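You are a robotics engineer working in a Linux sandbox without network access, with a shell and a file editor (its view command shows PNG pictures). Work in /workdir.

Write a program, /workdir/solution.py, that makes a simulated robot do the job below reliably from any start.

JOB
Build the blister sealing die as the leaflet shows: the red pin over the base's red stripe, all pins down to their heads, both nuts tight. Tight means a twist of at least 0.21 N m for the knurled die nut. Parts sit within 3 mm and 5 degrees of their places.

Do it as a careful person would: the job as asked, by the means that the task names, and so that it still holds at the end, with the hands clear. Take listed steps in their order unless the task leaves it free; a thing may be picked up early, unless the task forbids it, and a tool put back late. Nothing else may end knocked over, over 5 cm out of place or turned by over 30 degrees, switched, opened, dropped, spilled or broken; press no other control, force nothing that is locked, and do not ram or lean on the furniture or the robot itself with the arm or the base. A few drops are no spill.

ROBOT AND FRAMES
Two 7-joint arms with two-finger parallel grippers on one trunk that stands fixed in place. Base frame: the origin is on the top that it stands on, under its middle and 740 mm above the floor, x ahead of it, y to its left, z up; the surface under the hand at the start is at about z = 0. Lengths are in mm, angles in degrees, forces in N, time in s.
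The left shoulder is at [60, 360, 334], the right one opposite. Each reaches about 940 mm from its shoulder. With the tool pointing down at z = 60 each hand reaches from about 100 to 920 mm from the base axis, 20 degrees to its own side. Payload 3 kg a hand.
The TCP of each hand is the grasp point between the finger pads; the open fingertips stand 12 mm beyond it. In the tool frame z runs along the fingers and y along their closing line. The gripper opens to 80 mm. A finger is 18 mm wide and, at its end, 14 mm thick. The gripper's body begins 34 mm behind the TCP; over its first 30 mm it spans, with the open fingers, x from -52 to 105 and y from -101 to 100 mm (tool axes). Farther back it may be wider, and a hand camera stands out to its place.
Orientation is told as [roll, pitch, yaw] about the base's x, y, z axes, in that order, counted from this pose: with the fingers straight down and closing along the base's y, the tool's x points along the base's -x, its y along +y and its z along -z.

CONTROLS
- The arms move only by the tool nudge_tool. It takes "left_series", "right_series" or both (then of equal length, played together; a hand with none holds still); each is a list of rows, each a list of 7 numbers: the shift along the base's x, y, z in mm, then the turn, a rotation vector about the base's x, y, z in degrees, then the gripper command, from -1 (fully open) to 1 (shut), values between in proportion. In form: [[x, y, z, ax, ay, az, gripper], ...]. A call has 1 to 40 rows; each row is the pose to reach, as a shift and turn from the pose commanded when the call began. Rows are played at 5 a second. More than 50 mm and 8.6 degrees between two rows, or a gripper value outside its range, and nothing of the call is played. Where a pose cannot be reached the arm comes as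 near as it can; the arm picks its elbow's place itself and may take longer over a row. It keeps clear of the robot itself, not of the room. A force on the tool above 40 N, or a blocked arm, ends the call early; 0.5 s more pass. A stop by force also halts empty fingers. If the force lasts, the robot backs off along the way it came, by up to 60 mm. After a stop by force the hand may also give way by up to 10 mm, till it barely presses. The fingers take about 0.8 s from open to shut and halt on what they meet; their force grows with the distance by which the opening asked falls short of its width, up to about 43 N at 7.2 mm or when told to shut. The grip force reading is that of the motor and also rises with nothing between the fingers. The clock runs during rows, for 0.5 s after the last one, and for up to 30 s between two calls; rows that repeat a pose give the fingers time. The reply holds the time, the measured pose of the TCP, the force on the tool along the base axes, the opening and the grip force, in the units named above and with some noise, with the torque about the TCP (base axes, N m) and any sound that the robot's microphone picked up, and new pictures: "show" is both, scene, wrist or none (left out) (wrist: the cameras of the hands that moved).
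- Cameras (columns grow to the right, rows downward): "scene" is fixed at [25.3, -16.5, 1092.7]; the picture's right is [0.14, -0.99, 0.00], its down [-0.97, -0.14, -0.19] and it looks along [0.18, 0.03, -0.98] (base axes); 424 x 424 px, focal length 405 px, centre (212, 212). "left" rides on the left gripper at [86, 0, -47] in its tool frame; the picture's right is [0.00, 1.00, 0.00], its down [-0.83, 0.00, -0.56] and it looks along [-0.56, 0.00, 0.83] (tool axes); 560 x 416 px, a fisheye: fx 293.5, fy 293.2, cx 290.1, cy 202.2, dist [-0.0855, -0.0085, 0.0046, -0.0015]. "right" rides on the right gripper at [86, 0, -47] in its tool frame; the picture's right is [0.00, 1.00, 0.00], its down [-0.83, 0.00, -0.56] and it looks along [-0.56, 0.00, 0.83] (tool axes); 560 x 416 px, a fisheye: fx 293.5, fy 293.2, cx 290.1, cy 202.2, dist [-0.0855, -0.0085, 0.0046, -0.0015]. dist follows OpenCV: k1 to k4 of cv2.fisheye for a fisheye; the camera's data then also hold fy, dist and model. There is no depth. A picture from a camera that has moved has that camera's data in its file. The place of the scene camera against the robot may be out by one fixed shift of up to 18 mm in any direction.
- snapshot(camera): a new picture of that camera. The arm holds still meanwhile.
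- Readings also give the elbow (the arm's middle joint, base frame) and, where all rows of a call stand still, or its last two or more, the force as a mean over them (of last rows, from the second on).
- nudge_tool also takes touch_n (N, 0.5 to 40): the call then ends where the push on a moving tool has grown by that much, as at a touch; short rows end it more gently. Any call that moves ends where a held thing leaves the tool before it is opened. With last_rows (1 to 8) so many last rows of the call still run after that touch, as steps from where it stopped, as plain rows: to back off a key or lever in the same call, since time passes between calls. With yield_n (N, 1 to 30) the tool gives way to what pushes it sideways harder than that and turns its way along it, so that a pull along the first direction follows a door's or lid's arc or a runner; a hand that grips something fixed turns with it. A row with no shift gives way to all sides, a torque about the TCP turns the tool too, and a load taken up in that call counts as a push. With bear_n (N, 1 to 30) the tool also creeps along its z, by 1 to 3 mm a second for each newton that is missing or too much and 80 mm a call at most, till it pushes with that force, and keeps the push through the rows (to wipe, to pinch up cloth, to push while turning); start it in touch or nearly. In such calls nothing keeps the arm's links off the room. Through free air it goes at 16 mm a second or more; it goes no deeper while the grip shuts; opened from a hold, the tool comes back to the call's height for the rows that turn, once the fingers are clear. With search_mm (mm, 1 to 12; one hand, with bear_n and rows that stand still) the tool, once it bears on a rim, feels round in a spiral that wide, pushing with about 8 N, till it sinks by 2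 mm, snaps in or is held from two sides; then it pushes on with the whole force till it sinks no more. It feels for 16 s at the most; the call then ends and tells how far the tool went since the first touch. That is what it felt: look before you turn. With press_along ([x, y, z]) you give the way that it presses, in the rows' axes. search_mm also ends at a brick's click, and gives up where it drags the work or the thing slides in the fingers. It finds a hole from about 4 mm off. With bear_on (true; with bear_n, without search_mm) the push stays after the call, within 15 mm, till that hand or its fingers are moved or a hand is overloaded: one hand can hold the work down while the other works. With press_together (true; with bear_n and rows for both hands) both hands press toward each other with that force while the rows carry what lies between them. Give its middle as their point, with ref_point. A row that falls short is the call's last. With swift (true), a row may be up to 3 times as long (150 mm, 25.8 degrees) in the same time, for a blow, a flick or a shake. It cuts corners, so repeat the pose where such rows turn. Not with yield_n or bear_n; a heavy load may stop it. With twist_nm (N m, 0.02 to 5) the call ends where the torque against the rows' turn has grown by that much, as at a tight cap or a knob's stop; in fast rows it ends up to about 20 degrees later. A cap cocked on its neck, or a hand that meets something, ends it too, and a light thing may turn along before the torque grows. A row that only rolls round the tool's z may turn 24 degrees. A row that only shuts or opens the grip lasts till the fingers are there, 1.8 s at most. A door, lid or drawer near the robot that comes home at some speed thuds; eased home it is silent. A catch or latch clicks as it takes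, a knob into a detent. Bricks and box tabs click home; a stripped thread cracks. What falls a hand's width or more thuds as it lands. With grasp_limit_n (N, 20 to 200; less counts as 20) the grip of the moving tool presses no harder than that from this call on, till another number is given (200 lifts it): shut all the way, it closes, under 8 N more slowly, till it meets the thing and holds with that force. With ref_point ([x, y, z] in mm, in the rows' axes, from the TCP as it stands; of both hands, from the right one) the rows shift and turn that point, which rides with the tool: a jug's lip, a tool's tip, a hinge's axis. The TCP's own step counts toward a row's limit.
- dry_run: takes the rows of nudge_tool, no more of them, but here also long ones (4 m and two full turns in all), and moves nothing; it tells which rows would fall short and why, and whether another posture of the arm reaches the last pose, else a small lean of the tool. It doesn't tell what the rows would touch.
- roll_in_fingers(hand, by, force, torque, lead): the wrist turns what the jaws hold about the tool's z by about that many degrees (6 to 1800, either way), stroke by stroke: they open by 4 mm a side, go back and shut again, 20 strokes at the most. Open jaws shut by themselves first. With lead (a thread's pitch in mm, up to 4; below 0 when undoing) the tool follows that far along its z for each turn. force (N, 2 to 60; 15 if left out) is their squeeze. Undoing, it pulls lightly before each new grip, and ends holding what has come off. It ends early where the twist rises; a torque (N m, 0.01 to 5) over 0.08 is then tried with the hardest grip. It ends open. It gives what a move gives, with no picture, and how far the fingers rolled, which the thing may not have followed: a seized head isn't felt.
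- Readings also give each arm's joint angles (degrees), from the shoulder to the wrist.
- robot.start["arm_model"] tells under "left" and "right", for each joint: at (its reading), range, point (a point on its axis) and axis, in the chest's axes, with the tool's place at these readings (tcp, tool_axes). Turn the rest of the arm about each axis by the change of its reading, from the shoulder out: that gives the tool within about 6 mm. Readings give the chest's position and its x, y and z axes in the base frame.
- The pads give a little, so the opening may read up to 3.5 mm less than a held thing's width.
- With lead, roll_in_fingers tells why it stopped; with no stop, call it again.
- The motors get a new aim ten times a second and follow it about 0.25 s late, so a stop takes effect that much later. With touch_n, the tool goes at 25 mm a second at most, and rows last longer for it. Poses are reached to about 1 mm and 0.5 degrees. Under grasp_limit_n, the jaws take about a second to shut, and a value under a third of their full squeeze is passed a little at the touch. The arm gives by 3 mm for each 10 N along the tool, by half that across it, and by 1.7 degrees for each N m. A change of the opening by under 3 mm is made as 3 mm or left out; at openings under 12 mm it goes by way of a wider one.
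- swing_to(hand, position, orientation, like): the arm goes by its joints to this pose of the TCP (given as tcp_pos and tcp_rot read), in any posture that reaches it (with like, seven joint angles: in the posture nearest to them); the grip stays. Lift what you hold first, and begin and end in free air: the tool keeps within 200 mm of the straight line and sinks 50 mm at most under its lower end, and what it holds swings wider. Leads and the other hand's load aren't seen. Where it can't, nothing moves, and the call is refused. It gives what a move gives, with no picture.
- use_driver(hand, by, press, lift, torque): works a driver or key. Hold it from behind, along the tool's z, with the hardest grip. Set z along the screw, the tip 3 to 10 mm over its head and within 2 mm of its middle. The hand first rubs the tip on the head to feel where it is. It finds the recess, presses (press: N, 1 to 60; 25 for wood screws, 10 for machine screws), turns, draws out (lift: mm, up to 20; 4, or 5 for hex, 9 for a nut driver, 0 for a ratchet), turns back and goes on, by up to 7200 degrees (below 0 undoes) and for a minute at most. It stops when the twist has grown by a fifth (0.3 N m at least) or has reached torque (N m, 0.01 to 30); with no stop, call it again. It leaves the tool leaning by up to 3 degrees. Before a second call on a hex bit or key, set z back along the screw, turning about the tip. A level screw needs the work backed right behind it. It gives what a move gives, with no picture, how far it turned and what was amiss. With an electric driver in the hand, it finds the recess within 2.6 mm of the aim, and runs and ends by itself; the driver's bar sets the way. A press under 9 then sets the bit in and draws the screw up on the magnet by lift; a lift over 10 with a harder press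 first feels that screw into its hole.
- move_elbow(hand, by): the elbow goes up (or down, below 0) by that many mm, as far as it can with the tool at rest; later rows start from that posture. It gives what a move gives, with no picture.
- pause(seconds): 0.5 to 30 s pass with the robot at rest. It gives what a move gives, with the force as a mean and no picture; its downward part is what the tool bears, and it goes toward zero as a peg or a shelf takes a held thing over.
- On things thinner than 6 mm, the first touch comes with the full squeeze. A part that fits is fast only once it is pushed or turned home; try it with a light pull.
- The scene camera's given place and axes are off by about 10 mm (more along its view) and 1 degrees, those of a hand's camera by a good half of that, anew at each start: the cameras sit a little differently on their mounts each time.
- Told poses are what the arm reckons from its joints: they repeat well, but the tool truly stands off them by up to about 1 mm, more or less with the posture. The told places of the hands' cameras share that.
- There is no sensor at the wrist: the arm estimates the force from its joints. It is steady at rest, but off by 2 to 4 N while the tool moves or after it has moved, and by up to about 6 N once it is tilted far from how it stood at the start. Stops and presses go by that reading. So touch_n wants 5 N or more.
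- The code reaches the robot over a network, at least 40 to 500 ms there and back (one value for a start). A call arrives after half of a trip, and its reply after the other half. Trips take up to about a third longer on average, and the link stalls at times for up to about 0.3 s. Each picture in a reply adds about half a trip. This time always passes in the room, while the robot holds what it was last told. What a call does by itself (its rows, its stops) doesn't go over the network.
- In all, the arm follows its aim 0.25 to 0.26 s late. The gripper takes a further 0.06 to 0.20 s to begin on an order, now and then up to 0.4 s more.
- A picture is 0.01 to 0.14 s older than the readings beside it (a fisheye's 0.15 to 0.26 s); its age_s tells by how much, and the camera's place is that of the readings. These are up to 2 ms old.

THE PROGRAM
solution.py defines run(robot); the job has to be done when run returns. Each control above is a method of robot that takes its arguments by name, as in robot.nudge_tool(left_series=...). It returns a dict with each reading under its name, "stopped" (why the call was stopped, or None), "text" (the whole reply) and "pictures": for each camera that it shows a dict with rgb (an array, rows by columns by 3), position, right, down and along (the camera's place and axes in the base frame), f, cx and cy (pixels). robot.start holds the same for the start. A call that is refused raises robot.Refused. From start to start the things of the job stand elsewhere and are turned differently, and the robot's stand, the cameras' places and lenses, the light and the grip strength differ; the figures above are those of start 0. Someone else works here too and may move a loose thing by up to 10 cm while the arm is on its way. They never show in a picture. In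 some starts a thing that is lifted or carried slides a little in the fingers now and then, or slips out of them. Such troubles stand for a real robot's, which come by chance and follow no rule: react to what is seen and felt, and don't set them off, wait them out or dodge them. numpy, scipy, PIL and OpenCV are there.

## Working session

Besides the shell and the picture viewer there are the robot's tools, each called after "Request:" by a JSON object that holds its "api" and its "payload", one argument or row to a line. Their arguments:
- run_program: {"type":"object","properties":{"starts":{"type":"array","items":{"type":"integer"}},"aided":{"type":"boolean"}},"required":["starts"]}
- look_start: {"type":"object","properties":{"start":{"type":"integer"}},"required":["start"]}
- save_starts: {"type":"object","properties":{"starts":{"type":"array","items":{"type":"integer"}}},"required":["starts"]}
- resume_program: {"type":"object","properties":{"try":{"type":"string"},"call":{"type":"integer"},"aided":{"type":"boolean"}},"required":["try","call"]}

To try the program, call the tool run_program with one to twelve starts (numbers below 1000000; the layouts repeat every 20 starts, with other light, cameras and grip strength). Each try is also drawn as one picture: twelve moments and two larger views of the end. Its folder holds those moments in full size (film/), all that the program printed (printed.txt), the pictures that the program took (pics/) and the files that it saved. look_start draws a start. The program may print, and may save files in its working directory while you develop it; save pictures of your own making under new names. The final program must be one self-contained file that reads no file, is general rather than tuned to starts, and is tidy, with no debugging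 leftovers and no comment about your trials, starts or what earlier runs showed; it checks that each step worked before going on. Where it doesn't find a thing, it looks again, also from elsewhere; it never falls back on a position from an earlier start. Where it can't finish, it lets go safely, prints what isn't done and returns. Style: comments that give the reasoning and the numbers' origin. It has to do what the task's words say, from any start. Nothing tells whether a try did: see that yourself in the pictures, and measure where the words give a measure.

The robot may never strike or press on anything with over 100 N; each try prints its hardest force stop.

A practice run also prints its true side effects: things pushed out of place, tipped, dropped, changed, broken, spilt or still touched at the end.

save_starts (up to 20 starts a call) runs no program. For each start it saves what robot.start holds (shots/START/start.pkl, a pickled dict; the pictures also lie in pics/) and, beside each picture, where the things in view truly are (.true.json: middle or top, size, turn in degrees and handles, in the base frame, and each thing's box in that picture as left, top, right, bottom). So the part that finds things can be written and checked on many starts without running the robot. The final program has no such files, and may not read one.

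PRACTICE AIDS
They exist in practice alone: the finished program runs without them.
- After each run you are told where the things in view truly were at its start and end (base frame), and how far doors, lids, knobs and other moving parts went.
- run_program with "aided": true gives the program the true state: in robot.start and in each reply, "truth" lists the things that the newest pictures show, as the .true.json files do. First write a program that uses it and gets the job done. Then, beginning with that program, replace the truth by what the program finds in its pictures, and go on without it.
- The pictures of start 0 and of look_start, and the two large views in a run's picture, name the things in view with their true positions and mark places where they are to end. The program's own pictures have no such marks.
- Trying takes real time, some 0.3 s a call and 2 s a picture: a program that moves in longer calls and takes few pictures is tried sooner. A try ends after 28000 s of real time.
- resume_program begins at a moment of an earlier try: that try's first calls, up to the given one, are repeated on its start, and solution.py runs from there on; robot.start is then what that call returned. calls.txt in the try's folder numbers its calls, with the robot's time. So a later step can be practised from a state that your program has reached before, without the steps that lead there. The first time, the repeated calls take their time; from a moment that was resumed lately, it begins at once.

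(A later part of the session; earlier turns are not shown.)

```bash
cd /workdir && cat src/60_plan.py && cat devtools.py && cat lg.sh && cat rv.py
```

```text
# ------------------------------------------------------------------ choosing grasps

class Seat:
    """Where a part may go: its poses there, how far it sinks along the stud or hole that guides it, and
    how far short of the end it may be let go."""

    def __init__(self, kind, poses, depth, slack, on_base=True):
        self.kind, self.local, self.depth, self.slack, self.on_base = kind, poses, depth, slack, on_base
        self.threaded = on_base and kind is DIE_NUT
        self.cost = 0.0         # of a resting place: that of going on from it

    def poses(self, hand):
        return [hand.base @ pose for pose in self.local] if self.on_base else self.local


def spun(place):
    return [Pose(place, turn(UP, spin)) for spin in range(0, 360, 15)]


# Heights over the base's top. The studs rise 54 mm; spacer 28, cavity plate 10 and gasket 5 make a stack of 43.
STUD_HEIGHT, STACK = 54.0, 43.0
THREAD_START = 51.0         # a nut drops 3 mm over the stud's plain end before the thread takes it
FIRST_STROKE = -150.0       # clockwise, to start a nut


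def leaflet_steps():
    """The seats in the leaflet's order; those of one step may be filled in any order."""
    studs = STUD_HOLES[::-1]
    return [[Seat(DIE_SPACER, spun(vec(stud, 0)), STUD_HEIGHT, 14) for stud in studs],
            [Seat(CAVITY_PLATE, [Pose([0, 0, 38])], STUD_HEIGHT - 28, 8)],
            [Seat(GASKET, [Pose([0, 0, STACK])], STUD_HEIGHT - 38, 7)],
            [Seat(BRASS_PIN, spun(vec(hole, STACK - 18)), 18, 9) for hole in BRASS_HOLES],
            [Seat(RED_PIN, spun(vec(RED_HOLE, STACK - 18)), 18, 9)],
            [Seat(DIE_NUT, spun(vec(stud, THREAD_START)), STUD_HEIGHT - THREAD_START, 0) for stud in studs]]


Grasp = namedtuple("Grasp", "cost hand pose held")
Placing = namedtuple("Placing", "cost part short")      # the part's pose, and how far above it the hand must stop

PLAY = 6.0                  # between each open finger and the part
HOVER, OVERVIEW = 45.0, 115.0       # the heights over a grasp from which the part is looked at


def grasp_poses(thing):
    """Tool poses that close on the thing, each as (cost, pose, the ends of the band that is gripped)."""
    kind, pose = thing.kind, thing.pose
    if kind.shape is PLATE:     # off its middle, its weight tries to turn it in the fingers
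        spots = [((x / 22) ** 2, vec(x, y, 0)) for x in range(-45, 46, 15) for y in (-WEB_Y, WEB_Y)]
        closings, leans, sides = [pose.R[:, 1], -pose.R[:, 1]], range(-30, 31, 5), [0]
    else:
        spots = [(0, np.zeros(3))]
        across = unit(np.cross(UP, pose.axis))
        closings = circle(24) if abs(pose.axis[2]) > 0.99 else [across, -across]
        leans, sides = [0, *(s * lean for lean in (10, 20, 30, 40, 45, 50) for s in (-1, 1))], [0, -4, 4]
    lift = (kind.hold - np.mean(kind.band)) * max(pose.axis[2], 0)
    for closing, lean in itertools.product(closings, leans):
        level = unit(closing * [1, 1, 0])
        axes = shortest_turn(level, closing) @ tool(bearing(level) - 90, lean)
        for (cost, spot), side in itertools.product(spots, sides):
            band = pose.apply(spot + np.outer(kind.band, UP))
            place = band.mean(0) + lift * UP + side * np.cross(UP, level)
            yield cost + (lean / 28) ** 2 + abs(side) / 6, Pose(place, axes), band


def as_held(thing, grasp):
    """The thing's pose in the tool frame; a spacer has no top, so it counts from the end toward the hand."""
    pose = thing.pose
    if thing.kind is DIE_SPACER and pose.axis @ grasp.axis > 0:
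        pose = pose @ Pose(SPACER.height * UP, turn([1, 0, 0], 180))
    return grasp.inverse() @ pose


def centred(kind, held):
    """The pose in the tool frame that shutting jaws give the part: square between the pads, in their middle."""
    spot = np.mean(kind.band) * UP
    if kind.shape is PLATE:
        spot[:2] = held.inverse().p[:2] * [1, 0] + [0, np.sign(held.inverse().p[1]) * WEB_Y]
        squared = shortest_turn(held.R[:, 1], held.R[:, 1] * [0, 1, 0]) @ held.R
    else:
        squared = shortest_turn(held.axis, held.axis * [1, 0, 1]) @ held.R
    return Pose(held.apply(spot) * [1, 0, 1] - squared @ spot, squared)


def thinned(poses, count):
    return [poses[k] for k in np.unique(np.linspace(0, len(poses) - 1, count).round().astype(int))]


def grasps(hand, thing, others):
    """The ways in which this hand can take the thing from among the others, a Grasp each."""
    options = [(cost + hand.strain(pose), pose, band) for cost, pose, band in grasp_poses(thing)]
    options = [option for option in options if option[0] < 30]
    if not options:
        return []
    around, with_it = Heights(others), Heights(others + [thing])
    poses, opening = [pose for _, pose, _ in options], thing.kind.width + 2 * PLAY
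    fingers, body = placed(finger_points(opening, 1.5), poses), placed(BODY, poses)
    # Where something is in the way, the grasp is taken that much higher up.
    rises = -np.minimum.reduce([around.gaps(fingers) - 1, with_it.gaps(body, 4) - 3,
                                around.gaps(hand.forearm(poses), 20) - 10]).clip(max=0)
    tight = 0.8 * (around.gaps(fingers, 4) + rises < 0) + 0.4 * (around.gaps(body, 12) + rises < 0)
    hidden = ~around.shows(placed(CAMERA_PLACE[None], poses)[:, 0] + HOVER * UP, np.array([b.mean(0) for *_, b in options]))
    found = []
    for (cost, pose, band), rise, extra in zip(options, rises, tight + 1.5 * hidden):
        pose = pose.raised(rise)
        line = pose.local(np.linspace(*band, 25))
        reach = length(band[1] - band[0])
        covered = reach * np.mean((np.abs(line[:, 0]) < 8.5) & (line[:, 2] > -7) & (line[:, 2] < TIP - 0.5))
        if covered >= 4:
            found.append(Grasp(cost + extra + 3 * max(1 - covered / min(reach, 11), 0), hand, pose, as_held(thing, pose)))
    return found


def best_placing(hand, held, seat, around):
    """The easiest way to bring a part that is held so to the seat: a Placing, or None."""
    parts, back = seat.poses(hand), held.inverse()
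    tools = [part @ back for part in parts]
    leans = np.array([180 - pose.tilt for pose in tools])
    if leans.min() > (12 if seat.threaded else 56):
        return None
    costs, shorts = (leans / 40) ** 2, np.zeros(len(tools))
    for degrees in np.linspace(0, FIRST_STROKE, 6) if seat.threaded else [0]:
        poses = [turned_about(pose, part.p, degrees) for pose, part in zip(tools, parts)]
        fingers, body = placed(finger_points(seat.kind.width + 2 * PLAY), poses), placed(BODY, poses)
        shorts = np.maximum.reduce([shorts, -around.gaps(fingers), 3 - around.gaps(body, 4),
                                    10 - around.gaps(hand.forearm(poses), 20)])
        costs += [hand.strain(pose) / (3 if seat.threaded else 1) for pose in poses]
        costs += 0.4 * (around.gaps(body, 12) + shorts < 0)
    if seat.threaded:       # the stroke must not pass the end of the last joint
        costs[np.array([not -190 < hand.polar(pose)[2] + hand.sign * FIRST_STROKE < 100 for pose in tools])] = np.inf
    costs = np.where((shorts > seat.slack + 0.5) | (leans > 56), np.inf, costs + shorts / 6)
    best = int(costs.argmin())
    return Placing(costs[best], parts[best], shorts[best]) if np.isfinite(costs[best]) else None


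def best_plan(options, seats, around):
    """The cheapest pair of a grasp and a placing: (grasp, seat, placing), or None."""
    best, least, known = None, np.inf, {}
    for grasp in sorted(options, key=lambda grasp: grasp.cost):
        if grasp.cost >= least:
            break
        for seat in seats:
            # Grasps that differ only by a turn about a round part's axis place it alike.
            axes = grasp.held.R if seat.kind.shape is PLATE else grasp.held.axis
            key = grasp.hand, seat, *np.rint(grasp.held.p), *np.rint(20 * axes.ravel())
            if key not in known:
                known[key] = best_placing(grasp.hand, grasp.held, seat, around)
            if known[key] and grasp.cost + known[key].cost + seat.cost < least:
                best, least = (grasp, seat), grasp.cost + known[key].cost + seat.cost
    return best and (*best, best_placing(best[0].hand, best[0].held, best[1], around))


def resting_seats(thing, hands, around, lying):
    """Clear places that both arms reach, to put a part down and take it anew: upright, or lying any way round."""
    if thing.kind.shape is PLATE:
        return [Seat(thing.kind, [thing.pose], 0, 4, on_base=False)]
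    room = ndimage.distance_transform_edt(around.z < 1, Heights.STEP) * ((Heights.X > 140) & (Heights.X < 560))
    for hand in hands:
        room *= np.abs(np.hypot(Heights.X - hand.shoulder[0], Heights.Y - hand.shoulder[1]) - 535) < 215
    seats = []
    for _ in range(5):
        cell = np.unravel_index(room.argmax(), room.shape)
        spot = vec(Heights.X[cell], Heights.Y[cell], 0)
        if room[cell] < 28:
            break
        room *= np.hypot(Heights.X - spot[0], Heights.Y - spot[1]) > 90
        for axis in circle(8) if lying else [UP]:
            poses = [thing.kind.shape.resting(axis).shifted(spot) @ spin for spin in spun(np.zeros(3))]
            seats.append(Seat(thing.kind, poses, 0, 4 if lying else 1, on_base=False))
    return seats


# ======================= dev logging =======================
import pickle, builtins, time, traceback, resource
LOG=open("log.txt","w"); META=open("views.pkl","wb")
np.set_printoptions(suppress=True,linewidth=220,precision=1)
class D: calls=0; t=0.0; truth=[]; job=None
def log(*a): builtins.print(f"[{D.calls} {D.t:.0f}s]",*a,file=LOG,flush=True)
def print(*a): log('PRINT',*a); builtins.print(f"[{D.calls}]",*[str(x)[:150] for x in a])
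def ps(p):
    if p is None: return 'None'
    return f"{p.p} tilt {p.tilt:.1f}"+(f" az {bearing(p.axis):.0f}" if p.tilt>3 else '')+f" yaw {bearing(p.R[:,0]):.1f}"
def tp(p):
    r=Rotation.from_matrix(p.R@TOOL_DOWN).as_euler('xyz',degrees=True); return f"{p.p} rpy {r}"
def tru(kind,near):
    n={'brass pin':'brass','red pin':'red stop'}.get(kind.name,kind.name.split()[0])
    c=[t for t in D.truth if n in t['name']]
    if not c: return 'truth -'
    t=min(c,key=lambda t:length(vec(t['centre'])-near))
    c=vec(t['centre']); 
    if kind.shape is PLATE: c[2]-=kind.band[0]/-2*-1
    return f"truth {c} tilt {t.get('tilt')} yaw {t['yaw']} ERR {near-c}"
class Spy:
    def __init__(s,r): s.r=r; s.start=r.start; s.Refused=r.Refused
    def __getattr__(s,n):
        f=getattr(s.r,n)
        def g(**k):
            r=f(**k); D.calls+=1; D.t=r.get('time',D.t)
            if n=='snapshot': D.truth=r.get('truth',[])
            if n=='dry_run':
                if 'every row' not in r['text']: log('  dry',r['text'][:170])
            elif n not in('pause','snapshot'):
                h=k.get('hand') or ('left' if 'left_series' in k else 'right')
                o={a:b for a,b in k.items() if a not in('show','left_series','right_series','hand')}
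                x=' | '.join(l for l in r['text'].split('\n') if not l.startswith(('left_','right_','chest','time','stopped','truth')) and 'joints allow' not in l)[:200]
                log('    ',n[:5],h[0],len(k.get(h+'_series',[])),o or '',vec(r[h+'_tcp_pos']),vec(r[h+'_tcp_rot']),'F',vec(r[h+'_wrist_force']),'Tz',r[h+'_ft_torque'][2],'w',r[h+'_grip_width'],'q7',round(r[h+'_joint angles'][6]),'ez',round(r[h+'_elbow'][2]),('STOP '+r['stopped'][:95]) if r['stopped'] else '',x)
            return r
        return g
_look=Hand.look
def look(h):
    v=_look(h); v.call=D.calls
    pickle.dump(dict(call=D.calls,hand=h.side,p=h.pose.p,R=h.pose.R,width=h.opening,mount=h.mount_error,truth=D.truth,who=[f.name for f in traceback.extract_stack()[-5:-1]],
        load=h.load and (h.load.kind.name,h.held.p,h.held.R)),META); META.flush()
    return v
Hand.look=look
def after(owner,name,show):
    f=getattr(owner,name) if owner else globals()[name]
    def g(*a,**k):
        t=time.process_time(); r=f(*a,**k); s=show(r,*a)
        if s: log(name,s,f'cpu {time.process_time()-t:.1f}')
        return r
    setattr(owner,name,g) if owner else globals().__setitem__(name,g)
def mid(k,p): return p.apply(k.shape.middle)
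after(None,'calibrate',lambda r,*a:f"mount {r[0]} base {ps(r[1])} q {r[2]:.2f} from {a[1].p}")
after(None,'fit_plate',lambda r,v,k,g:f"{k.name} {r[0]:.2f} {ps(r[1])} {tru(k,mid(k,r[1]))}")
after(None,'fit_turned',lambda r,v,k,f,c,rad,*a:rad<15 and f"{k.name} {r[0]:.2f} {ps(r[1])} {tru(k,mid(k,r[1]))}")
after(None,'find_turned',lambda r,p,k,f:f"{k.name} "+' '.join(f"{s:.2f}@{t.middle.round().astype(int)}/{t.pose.tilt:.0f}" for s,t in r[:6]))
after(None,'fit_held',lambda r,v,k,h:f"{k.name} {r[0]:.2f} change {r[1].p-h.p} {apart(r[1],h)[1]:.1f}deg; world {ps(v.tool@r[1])} {tru(k,mid(k,v.tool@r[1]))}")
after(None,'fit_seated',lambda r,v,k,s,d:f"{k.name} n={len(v)} {r[0]:.2f} off {r[1].p-s.p} tilt {r[1].tilt:.1f} {tru(k,mid(k,r[1]))}")
after(Job,'take_stock',lambda r,j,v:'\n      '+'\n      '.join(f"{t.kind.name} {ps(t.pose)}" for t in [*j.fixtures.values(),*j.loose])+'\n     ')
after(Job,'plan',lambda r,j,t,*a:f"{t.kind.name} at {ps(t.pose)} -> {r[0].hand.side} cost {r[0].cost:.1f}+{r[2].cost:.1f} grasp {tp(r[0].pose)} place {tp(r[2].part@r[0].held.inverse())} short {r[2].short:.1f} {'' if r[1].on_base else 'REST'}")
after(Job,'lower',lambda r,j,h,s,p:f"{s.kind.name} ok={r} over seat {(h.pose@h.held).p-p.part.p}")
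_run=run
def run(robot):
    try: _run(Spy(robot))
    except Exception: log(traceback.format_exc()); raise
    finally: log('END cpu',round(time.process_time()),'MB',resource.getrusage(resource.RUSAGE_SELF).ru_maxrss//1000)
#!/bin/sh
# lg.sh run from to : compact log between call numbers
awk -v a=$2 -v b=$3 'match($0,/^\[[0-9]+/){n=substr($0,2,RLENGTH-1)+0} n>=a&&n<=b' runs/$1/log.txt | sed -E 's/stopped in row/row/; s/the force on the tool//; s/ stops so far.*//; s/ cpu [0-9.]+//; s/\((left|right) hand\)://; s/changed by as much.*/touch/; s/ Tz [-0-9.]+//; s/ q7 [-0-9]+ ez [0-9]+//; s/nudge //; s/ [0-9]+s\]/]/; s/ +/ /g; s/\[ /[/g; s/; the commanded.*//; s/head pan, tilt.*//' | cut -c1-${4:-200}
# load the views of a run: views(run) -> list of View with .meta
from dev import *
import json,os
def views(run,lo=0,hi=9999):
    f=open(f'/workdir/runs/{run}/views.pkl','rb'); M=[]
    while True:
        try: M.append(pickle.load(f))
        except EOFError: break
    P=[p for p in sorted(glob.glob(f'/workdir/runs/{run}/pics/*.png')) if not os.path.basename(p).startswith('000')]
    assert len(P)==len(M),(len(P),len(M))
    out=[]
    for m,p in zip(M,P):
        if not lo<=m['call']<=hi: continue
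        j=json.load(open(p[:-4]+'.json')); j['rgb']=np.array(Image.open(p).convert('RGB'))
        v=View(j,Pose(m['p'],m['R']),m['width'],m['mount']); v.meta=m; v.file=p; out.append(v)
    return out
def crop(v,point,size=60,out=240):
    u=v.project(vec(point)[None])[0]; im=cv2.getRectSubPix(v.rgb,(size,size),(float(u[0]),float(u[1])))
    return cv2.resize(im,(out,out),interpolation=cv2.INTER_CUBIC)
```

```bash
cd /workdir && cat src/70_job.py
```

```text
# ------------------------------------------------------------------ the job

# Tool poses (x, y, z, pitch) from which the hands' cameras cover the table; all are over the leaflet's top.
SURVEY = {"left": [(420, 260, 380, 5), (360, 340, 320, 28), (340, -30, 320, 28)],
          "right": [(420, -330, 380, 5), (360, -420, 320, 28), (340, -30, 320, 28)]}
SURVEY_SHIFTS = [(0, 0, 0), (70, -60, 0), (-40, -110, 0), (40, 60, 0)]      # for one survey after another
ROUND_THE_DIE = [(0, 25, 170), (55, 10, 190), (0, 0, 130), (-55, 10, 190), (-95, 20, 220)]     # yaw, pitch, z
PARK = (370, 560, 420)      # leaves the other arm the most room
PITCH = 1.25                # of the studs' M8 thread
TIGHT = 0.4                 # N m: the 0.21 asked for, plus the torque reading's drift of 0.12, plus some


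def looking_at(point, yaw, pitch, z):
    """The tool pose at height z that has the point a little above the fingers in the picture."""
    axes = tool(yaw, pitch)
    camera, sight = axes @ CAMERA_PLACE, axes @ [-0.45, 0, 0.89]
    return Pose(point + (z + camera[2] - point[2]) / sight[2] * sight - camera, axes)


class Job:
    def __init__(self, robot):
        self.robot = robot
        self.hands = [Hand(robot, "left"), Hand(robot, "right")]
        self.active = None          # the hand that is over the table; the other one is parked
        self.steps = leaflet_steps()
        self.fixtures, self.stands = {}, []
        self.loose = []             # the parts that are still to be fitted
        self.built = {}             # seat: the part on it
        self.tight = set()          # the seats whose nuts are tight
        self.doubts = []            # things that a close look did not bear out
        self.surveys = 0

    def things(self, but=None):
        base = self.fixtures.get(BLUE_BASE)
        studs = [Thing(STEEL_STUD, base.pose @ Pose(vec(stud, 0))) for stud in STUD_HOLES if base]
        known = [*self.fixtures.values(), *self.stands, *studs, *self.built.values(), *self.loose]
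        return [thing for thing in known if thing is not but]

    def open_seats(self, kind=None):
        return [seat for step in self.steps for seat in step if seat not in self.built and kind in (None, seat.kind)]

    # ---- moving about

    def airspace(self, but=None):
        """What a hand keeps above on its way: a pin may stand anywhere, and so may a leaflet not yet seen."""
        return Heights(self.things(but), least=40 if self.surveys else Tent.HEIGHT)

    def travel(self, hand, goal):
        self.use(hand)
        hand.travel(goal, self.airspace(hand.load))

    def use(self, hand):
        if self.active is not hand:
            self.park()
            self.active = hand

    def park(self):
        if self.active:
            self.active.travel(Pose(np.multiply(PARK, (1, self.active.sign, 1)), tool()), self.airspace())
            self.active = None

    def views_from(self, hand, poses):
        views = []
        hand.grip = -1.0
        for pose in poses:
            try:
                self.travel(hand, pose)
            except Trouble as trouble:      # the picture is of use from wherever the hand got to
                print(trouble)
            views.append(hand.look())
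        return views

    def views_of_die(self, hand, base):
        return self.views_from(hand, [looking_at(base.p, hand.sign * yaw, *rest) for yaw, *rest in ROUND_THE_DIE])

    # ---- taking stock

    def survey_views(self, shift):
        order = sorted(self.hands, key=lambda hand: hand is not self.active)
        return {hand: self.views_from(hand, [Pose(vec(place) + np.multiply(shift, (1, hand.sign, 1)), tool(0, pitch))
                                             for *place, pitch in SURVEY[hand.side]]) for hand in order}

    def set_up(self):
        """Find the base, calibrate both hand cameras on it, and take stock of everything else."""
        for hand in self.hands:
            hand.go(Pose(vec(hand.aim.p[:2], PARK[2]), hand.aim.R))
        for hand in self.hands[::-1]:
            self.use(hand)
        for shift in SURVEY_SHIFTS:
            surveyed = self.survey_views(shift)
            views = sum(surveyed.values(), [])
            self.find_fixtures(views)
            base = find_base(views, Heights(self.things()))
            self.surveys += PAPER in self.fixtures
            if base and all(self.calibrate(hand, base) for hand in reversed(surveyed)):
                break
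        else:
            raise Trouble("the die's base was not found")
        self.fixtures[BLUE_BASE] = Thing(BLUE_BASE, between(*(hand.base for hand in self.hands), 0.5))
        for hand, own in surveyed.items():
            for view in own:
                view.correct(hand.mount_error)
        self.take_stock(views)

    def calibrate(self, hand, rough):
        views = self.views_of_die(hand, rough)
        hand.mount_error, hand.base, quality = calibrate(views, rough)
        return quality > 0.75

    def find_fixtures(self, views):
        for kind, top in ((PAPER, 0), (GREY_TRAY, TRAY_TOP), (WHITE_RACK, RACK_TOP)):
            upright = [thing for thing in self.fixtures.values() if thing.kind is PAPER]
            pose = find_leaflet(views) if kind is PAPER else find_slab(views, kind, top, Heights(upright))
            if pose:
                self.fixtures[kind] = Thing(kind, pose)

    def survey(self):
        surveyed = self.survey_views(SURVEY_SHIFTS[self.surveys % len(SURVEY_SHIFTS)])
        self.surveys += 1
        self.take_stock(sum(surveyed.values(), []))

    def take_stock(self, views):
        self.find_fixtures(views)
        earlier, self.loose = self.loose, []
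        for kind, thickness in ((CAVITY_PLATE, 10), (GASKET, 5)):
            if self.open_seats(kind):
                pose = find_plate(views, kind, STAND_TOP + thickness, Heights(self.things()))
                self.loose += [Thing(kind, pose)] if pose else [thing for thing in earlier if thing.kind is kind]
                if pose and len(self.stands) < 2 and not self.built:
                    self.stands.append(Thing(WOODEN_STAND, Pose(vec(pose.p[:2], STAND_TOP), pose.R)))
        floor = Heights(self.things())
        plan = Plan(views, 20, floor, draped=True)
        for kind in (DIE_SPACER, BRASS_PIN, RED_PIN, DIE_NUT):
            wanted = len(self.open_seats(kind))
            found = find_turned(plan, kind, floor) if wanted else []
            found = [(score / (2 if near_any(thing, self.doubts) else 1), thing) for score, thing in found
                     if not near_any(thing, self.built.values())]
            # A part that is hidden now is taken to be where it was, unless a better find turns up.
            found += [(0.45, thing) for thing in earlier if thing.kind is kind
                      and not near_any(thing, [other for _, other in found])]
            self.loose += [thing for _, thing in sorted(found, key=lambda entry: -entry[0])[:wanted]]
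        # Awkward parts come first, while the die is lowest: those that have fallen over, then the nearest.
        self.loose.sort(key=lambda thing: (thing.pose.tilt < 20, self.gap_to_die(thing)))

    # ---- one part

    def all_grasps(self, thing, others):
        return [grasp for hand in self.hands for grasp in grasps(hand, thing, others)]

    def destinations(self, thing, seats, direct):
        """The seats themselves; failing those, resting places from which the part can go straight on to them."""
        if direct:
            yield seats
        others = self.things(but=thing)
        around = Heights(others)
        for lying in (False, True) if isinstance(thing.kind.shape, Turned) else ():
            rests = []
            for rest in resting_seats(thing, self.hands, around, lying):
                plan = best_plan(self.all_grasps(Thing(thing.kind, rest.local[0]), others), seats, around)
                if plan:
                    rest.cost = plan[0].cost + plan[2].cost + length(rest.local[0].p - thing.pose.p) / 1000
                    rests.append(rest)
            yield sorted(rests, key=lambda rest: rest.cost)[:6]

    def plan(self, thing, seats, direct=True, kept=None):
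        """Grasp, seat and placing for the thing; a grasp like the kept one is preferred."""
        others = self.things(but=thing)
        around = Heights(others)
        for targets in self.destinations(thing, seats, direct):
            for _ in range(14):
                options = []
                for grasp in self.all_grasps(thing, others):
                    same = kept and grasp.hand is kept.hand and apart(grasp.pose, kept.pose)[1] < 12
                    options.append(grasp._replace(cost=grasp.cost + 0.3 * (grasp.hand is not self.active) - 0.6 * bool(same)))
                plan = best_plan(options, targets, around)
                if not plan:
                    break
                if self.within_reach(thing, *plan):
                    return plan
        raise Trouble(f"no way was found to take the {thing.kind.name}")

    def within_reach(self, thing, grasp, seat, placing):
        """Try the whole way in a dry run; the end that fails is shunned from then on."""
        hand, airspace = grasp.hand, self.airspace(thing)
        self.use(hand)
        seated = placing.part @ grasp.held.inverse()
        there = hand.route(hand.aim, grasp.pose.raised(OVERVIEW), airspace, np.zeros((0, 3)))
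        onward = hand.route(grasp.pose, seated.raised(seat.depth), airspace, grasp.held.apply(thing.kind.shape.bulk))
        fetch = [*thinned(there, 10), grasp.pose.raised(OVERVIEW), grasp.pose]
        bring = [*thinned(onward, 10), seated]
        if seat.threaded:
            bring += [turned_about(seated, placing.part.p, share * FIRST_STROKE) for share in (0.25, 0.5, 0.75, 1)]
        if hand.reaches(fetch + bring + [bring[-1].raised(70)]):
            return True
        hand.shunned.append((seated if hand.reaches(fetch) else grasp.pose, 4))
        return False

    def approach(self, thing, seats, direct):
        """Bring a hand over the thing and look closely, until the plan fits what is seen."""
        grasp = None
        for _ in range(4):
            looked = grasp
            grasp, seat, _ = self.plan(thing, seats, direct, kept=looked)
            hand = grasp.hand
            if looked and hand is looked.hand and np.all(np.less(apart(grasp.pose, looked.pose), (20, 20))):
                return grasp, seat
            hand.grip = 1 - (thing.kind.width + 2 * PLAY) / 40
            self.travel(hand, grasp.pose.raised(OVERVIEW))
            views = [hand.look()]
            hand.go(grasp.pose.raised(HOVER), step=25)
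            views.append(hand.look())
            if thing.kind.shape is PLATE:
                score, pose = fit_plate(views, thing.kind, thing.pose)
            else:
                floor = Heights([other for other in self.things() if not isinstance(other.kind.shape, Turned)])
                score, pose = fit_turned(views, thing.kind, floor, thing.middle, 14, 1.0, [thing.pose])
            if score < 0.45:
                self.loose.remove(thing)
                self.doubts.append(thing)
                hand.shunned.append((grasp.pose, 1))
                raise Trouble(f"the {thing.kind.name} is not where it was seen")
            thing.pose = pose
        raise Trouble(f"the {thing.kind.name} looks different from every side")

    def pick(self, thing, grasp):
        hand, kind = grasp.hand, thing.kind
        hand.go(grasp.pose.raised(HOVER))
        hand.go(grasp.pose.raised(32), step=15)
        blocked = hand.feel_to(grasp.pose.p[2], 7, step=4) > grasp.pose.p[2] + 2
        if not blocked:
            hand.set_opening(0)
        # The pads give, so the opening reads up to 2 mm under the part's width.
        if blocked or abs(hand.opening - (kind.width - 0.8)) > 2.5:
            hand.shunned.append((grasp.pose, 1))
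            self.let_go(hand, kind)
            raise Trouble(f"the {kind.name} was not gripped")
        self.loose.remove(thing)
        hand.load, hand.held = thing, centred(kind, as_held(thing, hand.pose))
        hand.go(hand.aim.raised(20), step=7)

    def let_go(self, hand, kind):
        hand.load = None
        hand.set_opening(kind.width + 2 * PLAY)
        hand.move(hand.aim.raised(20), step=7)
        hand.move(hand.aim.raised(HOVER - 20))

    def carry(self, hand, seats):
        """Carry the load over one of the seats, see how it sits in the fingers, and aim it."""
        kind, around = hand.load.kind, Heights(self.things())
        for _ in range(4):
            plan = best_plan([Grasp(0, hand, None, hand.held)], seats, around)
            if not plan:
                break
            _, seat, placing = plan
            self.travel(hand, (placing.part @ hand.held.inverse()).raised(seat.depth + 20))
            before, (score, seen) = hand.held, fit_held(hand.look(), kind, hand.held)
            if score > 0.3:
                hand.held = seen
            if np.all(np.less(apart(before, hand.held), (5, 6))):
                return seat, placing
        raise Trouble(f"the {kind.name} sits badly in the fingers")

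    def lower(self, hand, seat, placing):
        """Feel the load down onto the seat; True if it got there."""
        seated = placing.part @ hand.held.inverse()
        end, rim = seated.p[2] + placing.short, seated.p[2] + seat.depth
        hand.go(seated.raised(seat.depth + 12))
        hand.go(seated.raised(seat.depth + 5), step=4)
        if seat.threaded:
            return self.start_thread(hand, placing.part.p, rim)
        if seat.depth and hand.feel_to(max(rim - 8, end), 6, step=2) > rim - 5:
            hand.play([hand.aim] * 3, bear_n=8, search_mm=5, press_along=[0, 0, -1])
            if hand.pose.p[2] > rim - 5:
                return False
        if hand.feel_to(end - 2, 8) > end + 2 and seat.depth:       # a tight fit wants a firmer push
            hand.feel_to(end - 2, 25, step=2)
        return hand.pose.p[2] < seated.p[2] + seat.slack + 2

    def start_thread(self, hand, stud, rim):
        """Turn the nut on under a light push; True if it then holds against a light pull."""
        if hand.feel_to(rim - 7, 6, step=1.5) > rim - 1:
            hand.play([hand.aim] * 3, bear_n=5, search_mm=4)
        axis = hand.pose.apply(hand.held.p)
        stroke = [turned_about(hand.aim, axis, share * FIRST_STROKE) for share in np.linspace(0.05, 1, 20)]
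        hand.play(stroke, bear_n=3)
        before = hand.pose.p[2]
        return hand.feel_to(before + 6, 7, step=1) < before + 3.5

    def place(self, hand, seats):
        """Put the load on one of the seats and let go; gives that seat."""
        thing = hand.load
        for _ in range(4):
            seat, placing = self.carry(hand, seats)
            if self.lower(hand, seat, placing):
                thing.pose = placing.part
                self.let_go(hand, thing.kind)
                self.loose.insert(0, thing)
                return seat
            hand.shunned.append((placing.part @ hand.held.inverse(), 0.7))
            hand.go(hand.aim.raised(seat.depth + 15), step=10)
        raise Trouble(f"the {thing.kind.name} would not go on")

    def seen_on(self, seat, hand, views):
        """The seat's part as these views show it, and its height over the seat; None if it isn't there."""
        home = seat.poses(hand)[0].raised(STACK - THREAD_START if seat.threaded else 0)
        score, pose = fit_seated(views, seat.kind, home, 13 if seat.threaded else seat.depth)
        if score < (0.5 if seat.kind.shape is PLATE else 0.3):
            return None, None
        return pose, float(np.abs(pose.apply(seat.kind.shape.bulk) - home.apply(seat.kind.shape.bulk))[:, 2].max())

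    def install(self, thing, direct=True):
        """Fit the thing to an open seat of its kind, or bring it to a place from where that can be done."""
        grasp, seat = self.approach(thing, self.open_seats(thing.kind), direct)
        hand = grasp.hand
        self.pick(thing, grasp)
        seat = self.place(hand, [seat])
        if not seat.on_base:
            return
        pose, height = self.seen_on(seat, hand, [hand.look()])
        allowed = np.inf if seat.threaded else 2.2
        if pose is None or height > allowed:
            pose, height = self.seen_on(seat, hand, self.views_of_die(hand, hand.base))
        if pose is None and not seat.threaded:
            self.loose.remove(thing)
            raise Trouble(f"the {thing.kind.name} did not stay on its seat")
        if pose is None or height <= allowed:
            self.loose.remove(thing)
            self.built[seat] = thing
        else:       # it hangs above its seat, and is taken again from there
            thing.pose = pose

    def recover(self):
        """Put down what is held, and take stock anew."""
        hand = self.active
        if hand and hand.load:
            thing = hand.load
            try:
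                around = Heights(self.things())
                self.place(hand, [seat for lying in (False, True) for seat in resting_seats(thing, self.hands, around, lying)])
            except Trouble:
                if hand.load:
                    hand.feel_to(0, 6, step=4)
                    self.let_go(hand, thing.kind)
        self.survey()

    # ---- the nuts

    def grip_nut(self, seat, height, twist):
        """Set the open fingers of the better placed hand round the nut, with the tool along the stud."""
        def upright(hand):
            stud = seat.poses(hand)[0].p
            return Pose(stud + (STACK - THREAD_START + height + DIE_NUT.hold + 1) * UP,
                        tool(bearing(stud - hand.shoulder) + hand.sign * twist))

        hand = min(self.hands, key=lambda hand: hand.strain(upright(hand)) + 0.5 * (hand is not self.active))
        pose = upright(hand)
        hand.grip = 1 - (DIE_NUT.width + 2 * PLAY) / 40
        self.travel(hand, pose.raised(HOVER))
        seen, now = self.seen_on(seat, hand, [hand.look()])
        height, pose = (now, pose.raised(now - height)) if seen else (height, pose)
        hand.go(pose.raised(22), step=15)
        if hand.feel_to(pose.p[2], 7, step=4) > pose.p[2] + 3:
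            raise Trouble("the fingers did not get round the nut")
        return hand, height

    def tighten(self, seat):
        hand, height = self.grip_nut(seat, THREAD_START - STACK, Hand.MID_TWIST)
        for _ in range(5):      # a call turns the nut by some 900 degrees; it needs 2200
            hand.note(self.robot.roll_in_fingers(hand=hand.side, by=1800, force=15, torque=0.3, lead=PITCH))
            hand.aim, hand.grip = hand.pose, 1 - hand.opening / 40
            if hand.stopped:
                break
        hand.move(hand.aim.raised(HOVER), step=15)
        # That stop comes just as the nut meets the gasket. The last strokes are measured, with the hardest grip.
        for _ in range(4):
            hand, height = self.grip_nut(seat, 0, Hand.MID_TWIST)
            if height > 2.2:
                raise Trouble("the nut is not down yet")
            hand.set_opening(0)
            if hand.opening < DIE_NUT.width - 4:
                raise Trouble("the nut was not gripped")
            hand.move(turned_about(hand.aim, hand.aim.p, -40), step_degrees=2, twist_nm=TIGHT)
            tight = "torque grew" in hand.stopped
            self.let_go(hand, DIE_NUT)
            if tight:
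                self.tight.add(seat)
                self.built[seat].pose = seat.poses(hand)[0].raised(STACK - THREAD_START)
                return
        raise Trouble("the nut did not come tight")

    # ---- all of it

    def final_check(self):
        """Look the die over; a pin that is not down to its head is a loose part again."""
        hand = self.active or self.hands[0]
        views = self.views_of_die(hand, hand.base)
        for seat, thing in list(self.built.items()):
            if seat.kind.shape is PIN:
                pose, height = self.seen_on(seat, hand, views)
                if pose is None or height > 2.2:
                    del self.built[seat]
                    self.loose += [Thing(thing.kind, pose)] if pose else []

    def gap_to_die(self, thing):
        return length(np.maximum(np.abs(self.fixtures[BLUE_BASE].pose.local(thing.middle)[:2]) - BASE.half, 0))

    def hemmed_in(self):
        """A small part so near the die that it could hardly be taken once the plates are on, if there is one."""
        stack = Thing(GASKET, self.fixtures[BLUE_BASE].pose.raised(STACK))
        for thing in self.loose:
            if isinstance(thing.kind.shape, Turned) and self.gap_to_die(thing) < 25:
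                if all(grasp.cost > 2.5 for grasp in self.all_grasps(thing, self.things(but=thing) + [stack])):
                    return thing
        return None

    def next_action(self):
        """Do the next thing that the leaflet asks for; False when all is done."""
        slack_nuts = [seat for seat in self.built if seat.threaded and seat not in self.tight]
        if slack_nuts:
            self.tighten(slack_nuts[0])
        elif self.open_seats():
            kind = self.open_seats()[0].kind
            in_the_way = kind is CAVITY_PLATE and self.hemmed_in()
            thing = in_the_way or next((thing for thing in self.loose if thing.kind is kind), None)
            if not thing:
                raise Trouble(f"no loose {kind.name} is in sight")
            self.install(thing, direct=not in_the_way)
        else:
            self.final_check()
            return bool(self.open_seats())
        return True

    def build(self):
        self.set_up()
        progress, setbacks, troubled = 0, 0, False
        while setbacks < 9:
            try:
                if troubled:
                    self.recover()
                troubled = False
                if not self.next_action():
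                    return
            except Trouble as trouble:
                print(trouble)
                troubled = True
            done = len(self.built) + len(self.tight)
            progress, setbacks = max(done, progress), 0 if done > progress else setbacks + 1

    def leave(self):
        """Set down what may still be held, park, and tell what is left undone."""
        hand = self.active
        try:
            if hand and hand.load:
                kind = hand.load.kind
                hand.feel_to(0, 6, step=4)
                self.let_go(hand, kind)
            self.park()
        except Trouble as trouble:
            print(trouble)
        undone = [f"a {seat.kind.name} is not fitted" for seat in self.open_seats()]
        undone += ["a nut is not tight" for seat in self.built if seat.threaded and seat not in self.tight]
        print("Not done: " + "; ".join(undone) if undone else "The die is built and both nuts are tight.")


def run(robot):
    job = Job(robot)
    try:
        job.build()
    except (Trouble, robot.Refused) as trouble:
        print(trouble)
    job.leave()
```

```bash
cd /workdir && ls runs | tail -20 && for s in 1 2 3 5 6 8 9 11 12 16 17 19; do echo "== $s"; grep -E "PRINT|END" runs/015_start$s/log.txt | cut -c1-140 | head -24; done
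```

```text
008_start4
008_start7
009_start0
010_start0
011_start0
012_start0
013_start8
014_start0
015_start1
015_start11
015_start12
015_start16
015_start17
015_start19
015_start2
015_start3
015_start5
015_start6
015_start8
015_start9
== 1
[466 1078s] PRINT The die is built and both nuts are tight.
[466 1078s] END cpu 57 MB 194
== 2
[165 299s] PRINT the gasket slipped out of the fingers
[221 378s] PRINT no way was found to take the gasket
[264 454s] PRINT no way was found to take the gasket
[284 492s] PRINT no way was found to take the gasket
[304 542s] PRINT no way was found to take the gasket
[346 626s] PRINT no way was found to take the gasket
[368 670s] PRINT no way was found to take the gasket
[389 724s] PRINT no way was found to take the gasket
[409 775s] PRINT no way was found to take the gasket
[411 797s] PRINT Not done: a gasket is not fitted; a brass pin is not fitted; a brass pin is not fitted; a brass pin is not fitted; a red pi
[411 797s] END cpu 170 MB 197
== 3
[70 134s] PRINT the spacer slipped out of the fingers
[517 1083s] PRINT The die is built and both nuts are tight.
[517 1083s] END cpu 74 MB 193
== 5
[481 1080s] PRINT The die is built and both nuts are tight.
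[481 1080s] END cpu 57 MB 191
== 6
[448 1216s] PRINT The die is built and both nuts are tight.
[448 1216s] END cpu 57 MB 189
== 8
[92 162s] PRINT the spacer is not where it was seen
[292 464s] PRINT the brass pin did not stay on its seat
[321 528s] PRINT the brass pin is not where it was seen
[341 564s] PRINT no way was found to take the brass pin
[386 680s] PRINT the brass pin is not where it was seen
[465 790s] PRINT the brass pin is not where it was seen
[495 855s] PRINT the brass pin is not where it was seen
[524 937s] PRINT the brass pin is not where it was seen
[546 978s] PRINT no way was found to take the brass pin
[567 1044s] PRINT no way was found to take the brass pin
[569 1082s] PRINT Not done: a brass pin is not fitted; a brass pin is not fitted; a red pin is not fitted; a nut is not fitted; a nut is not
[569 1082s] END cpu 315 MB 199
== 9
[445 932s] PRINT The die is built and both nuts are tight.
[445 932s] END cpu 51 MB 189
== 11
[180 287s] PRINT the brass pin is not where it was seen
[278 446s] PRINT the brass pin slipped out of the fingers
[308 511s] PRINT the brass pin is not where it was seen
[336 572s] PRINT the brass pin is not where it was seen
[372 640s] PRINT the brass pin is not where it was seen
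[402 707s] PRINT the brass pin is not where it was seen
[450 806s] PRINT the brass pin is not where it was seen
[480 873s] PRINT the brass pin is not where it was seen
[511 945s] PRINT the brass pin is not where it was seen
[542 1012s] PRINT the brass pin is not where it was seen
[544 1017s] PRINT Not done: a brass pin is not fitted; a red pin is not fitted; a nut is not fitted; a nut is not fitted
[544 1017s] END cpu 190 MB 202
== 12
[145 260s] PRINT the brass pin slipped out of the fingers
[202 399s] PRINT the brass pin sits badly in the fingers
[294 530s] PRINT no way was found to take the gasket
[519 930s] PRINT the brass pin slipped out of the fingers
[757 1382s] PRINT no way was found to take the red pin
[789 1480s] PRINT no way was found to take the red pin
[810 1547s] PRINT no way was found to take the red pin
[838 1631s] PRINT no way was found to take the red pin
[868 1729s] PRINT no way was found to take the red pin
[899 1825s] PRINT no way was found to take the red pin
[921 1894s] PRINT no way was found to take the red pin
[923 1933s] PRINT Not done: a red pin is not fitted; a nut is not fitted; a nut is not fitted
[923 1933s] END cpu 784 MB 201
== 16
[173 284s] PRINT the gasket slipped out of the fingers
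[223 375s] PRINT no way was found to take the brass pin
[514 1115s] PRINT The die is built and both nuts are tight.
[514 1115s] END cpu 96 MB 200
== 17
[482 1333s] PRINT The die is built and both nuts are tight.
[482 1333s] END cpu 57 MB 192
== 19
[100 164s] PRINT the spacer slipped out of the fingers
[120 198s] PRINT no way was found to take the spacer
[141 263s] PRINT no way was found to take the spacer
[162 327s] PRINT no way was found to take the spacer
[192 426s] PRINT the spacer is not where it was seen
[214 463s] PRINT no way was found to take the spacer
[242 554s] PRINT the spacer is not where it was seen
[263 589s] PRINT no way was found to take the spacer
[283 652s] PRINT no way was found to take the spacer
[285 689s] PRINT Not done: a spacer is not fitted; a cavity plate is not fitted; a gasket is not fitted; a brass pin is not fitted; a brass 
[285 689s] END cpu 275 MB 196
```

```bash
cd /workdir && cat dev.py tplan.py && ls runs/015_start2 && cat shots/0/*left*.true.json 2>/dev/null | head -c 1500; ls shots/0 shots/0/pics
```

```text
import glob,pickle,sys,time
from PIL import Image
for f in sorted(glob.glob('/workdir/src/*.py')): exec(compile(open(f).read(),f,'exec'))
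np.set_printoptions(suppress=True,linewidth=200,precision=2)
DATA=sorted(glob.glob('/workdir/runs/00[78]_start*/data.pkl'),key=lambda s:int(s.split('start')[1].split('/')[0]))
def loadset(f):
    L=pickle.load(open(f,'rb'))
    for e in L: e['v']=View(e['pic'],Pose(e['pos'],tool(e['rot'][2],e['rot'][1],e['rot'][0])),e['width'],np.zeros(6))
    T={}
    for e in L:
        for t in e['truth']: T[(t['name'],round(t['centre'][0]/20),round(t['centre'][1]/20))]=t
    return L,list(T.values())
def draw(v,items,scale=2,crop=None,mask=False):
    im=v.rgb.copy()
    if mask: im[v.free==0]//=2
    im=cv2.resize(im,None,fx=scale,fy=scale,interpolation=cv2.INTER_CUBIC)
    allp=[]
    for shape,pose in items:
        p,px,n=outline_in(v,shape,pose); allp.append(px)
        for u in px: cv2.circle(im,tuple(np.int32(((u+.5)*scale-.5)*8)),8,(255,0,255),-1,cv2.LINE_AA,3)
    if crop:
        c=np.vstack(allp); c=(c.mean(0) if len(c) else np.array([280,200]))*scale
        im=cv2.getRectSubPix(im,(crop,crop),(float(int(c[0])),float(int(c[1]))))
    return im
def grid(ims,cols,out='/workdir/v/a.png'):
    h=max(i.shape[0] for i in ims); w=max(i.shape[1] for i in ims); rows=(len(ims)+cols-1)//cols
    W=np.zeros((h*rows,w*cols,3),np.uint8)
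    for k,i in enumerate(ims): W[k//cols*h:k//cols*h+i.shape[0],k%cols*w:k%cols*w+i.shape[1]]=np.clip(i,0,255)
    Image.fromarray(W).save(out)
def calset(f):
    L,T=loadset(f); pl=[t for t in T if 'cavity' in t['name']][0]; B={}
    P0=Pose([pl['centre'][0]+20,pl['centre'][1]-335,12],turn(UP,-90))
    for h in ('left','right'):
        V=[e['v'] for e in L if e['hand']==h and e['tag'] in('cal',)]
        x,B[h],q=calibrate(V,P0); B[h+'x']=x; B[h+'q']=q
        for e in L:
            if e['hand']==h: e['v'].correct(x)
    B['true']=P0
    return L,T,B
def loadrun(f):
    L=pickle.load(open(f,'rb'))
    for e in L: e['v']=View(e['pic'],Pose(e['pos'],tool(e['rot'][2],e['rot'][1],e['rot'][0])),e['width'],e['mount'])
    return L
# offline planner test on all layouts, with a fake robot that only says yes to dry runs
from dev import *
import json
class Fake:
    class Refused(Exception): pass
    def __init__(s,st): s.start=st
def layout(n):
    T={}
    for f in glob.glob(f'/workdir/shots/{n}/**/*.true.json',recursive=True):
        d=json.load(open(f)); d=d if isinstance(d,list) else d.get('things',d)
        for t in d: T[(t['name'],round(t['centre'][0]),round(t['centre'][1]))]=t
    return list(T.values())
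def tp(p):
    r=Rotation.from_matrix(p.R@TOOL_DOWN).as_euler('xyz',degrees=True); return f"{p.p.round()} {r[1:].round()}"
def make(n):
    j=Job(Fake(pickle.load(open(f'/workdir/shots/{n}/start.pkl','rb')))); T=layout(n); j.surveys=1
    j.within_reach=lambda *a:True
    for t in T:
        c=vec(t['centre']); nm=t['name']; R=turn(UP,t['yaw'])
        if 'cavity' in nm:
            B=Pose([c[0]+20,c[1]-335,12],turn(UP,-90)); j.fixtures[BLUE_BASE]=Thing(BLUE_BASE,B)
            for h in j.hands: h.base=B
        if 'cavity' in nm or 'gasket' in nm:
            j.loose.append(Thing(CAVITY_PLATE if 'cav' in nm else GASKET,Pose(vec(c[:2],t['foot_top_z'][1]),R))); j.stands.append(Thing(WOODEN_STAND,Pose(vec(c[:2],16),R)))
        elif 'leaflet' in nm: j.fixtures[PAPER]=Thing(PAPER,Pose(vec(c[:2],0),R)@Pose([0,-100,0]))
        elif 'tray' in nm: j.fixtures[GREY_TRAY]=Thing(GREY_TRAY,Pose(vec(c[:2],12),R))
        else:
            k=BRASS_PIN if 'brass' in nm else RED_PIN if 'red' in nm else DIE_NUT if 'nut' in nm else DIE_SPACER
            ax=turn([1,0,0] if t['tilt']>60 else [0,-1,0],t['tilt'])@UP
            j.loose.append(Thing(k,k.shape.resting(ax).shifted(vec(c[:2],4 if k in(DIE_NUT,DIE_SPACER) else 0))))
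    die=j.fixtures[BLUE_BASE].pose
    j.loose.sort(key=lambda thing: (thing.pose.tilt < 20, length(np.maximum(np.abs(die.local(thing.middle)[:2]) - BASE.half, 0))))
    return j
def simulate(j,verbose=True):
    n=0
    while j.open_seats() and n<20:
        n+=1; seats=j.open_seats(j.open_seats()[0].kind); th=next((t for t in j.loose if t.kind is seats[0].kind),None)
        if th is None: j.built[seats[0]]=Thing(seats[0].kind,seats[0].poses(j.hands[0])[0]); continue
        t0=time.time(); hem=seats[0].kind is CAVITY_PLATE and j.hemmed_in()
        if hem: th=hem; seats=j.open_seats(th.kind); print('   hemmed',th.pose.p)
        try: g,s,p=j.plan(th,seats,not hem)
        except Trouble as e: print('   FAIL',e,th.pose.p); j.loose.remove(th); continue
        j.active=g.hand
        if verbose or g.cost+p.cost>1.5 or not s.on_base: print(f"   {th.kind.name[:6]:6} {g.hand.side[0]} {g.cost:.1f}+{p.cost:.1f} {tp(g.pose)} -> {tp(p.part@g.held.inverse())} short {p.short:.0f} {'' if s.on_base else 'REST'} {time.time()-t0:.1f}s")
        th.pose=p.part
        if s.on_base: j.loose.remove(th); j.built[s]=th
if __name__=='__main__':
    for n in map(int,sys.argv[2:]): print(n); simulate(make(n),sys.argv[1]=='v')
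calls.txt
film
film.png
log.txt
pics
printed.txt
solution.py
views.pkl
shots/0:
pics
start.pkl

shots/0/pics:
000_left.json
000_left.png
000_left.true.json
000_right.json
000_right.png
000_right.true.json
000_scene.json
000_scene.png
000_scene.true.json
```

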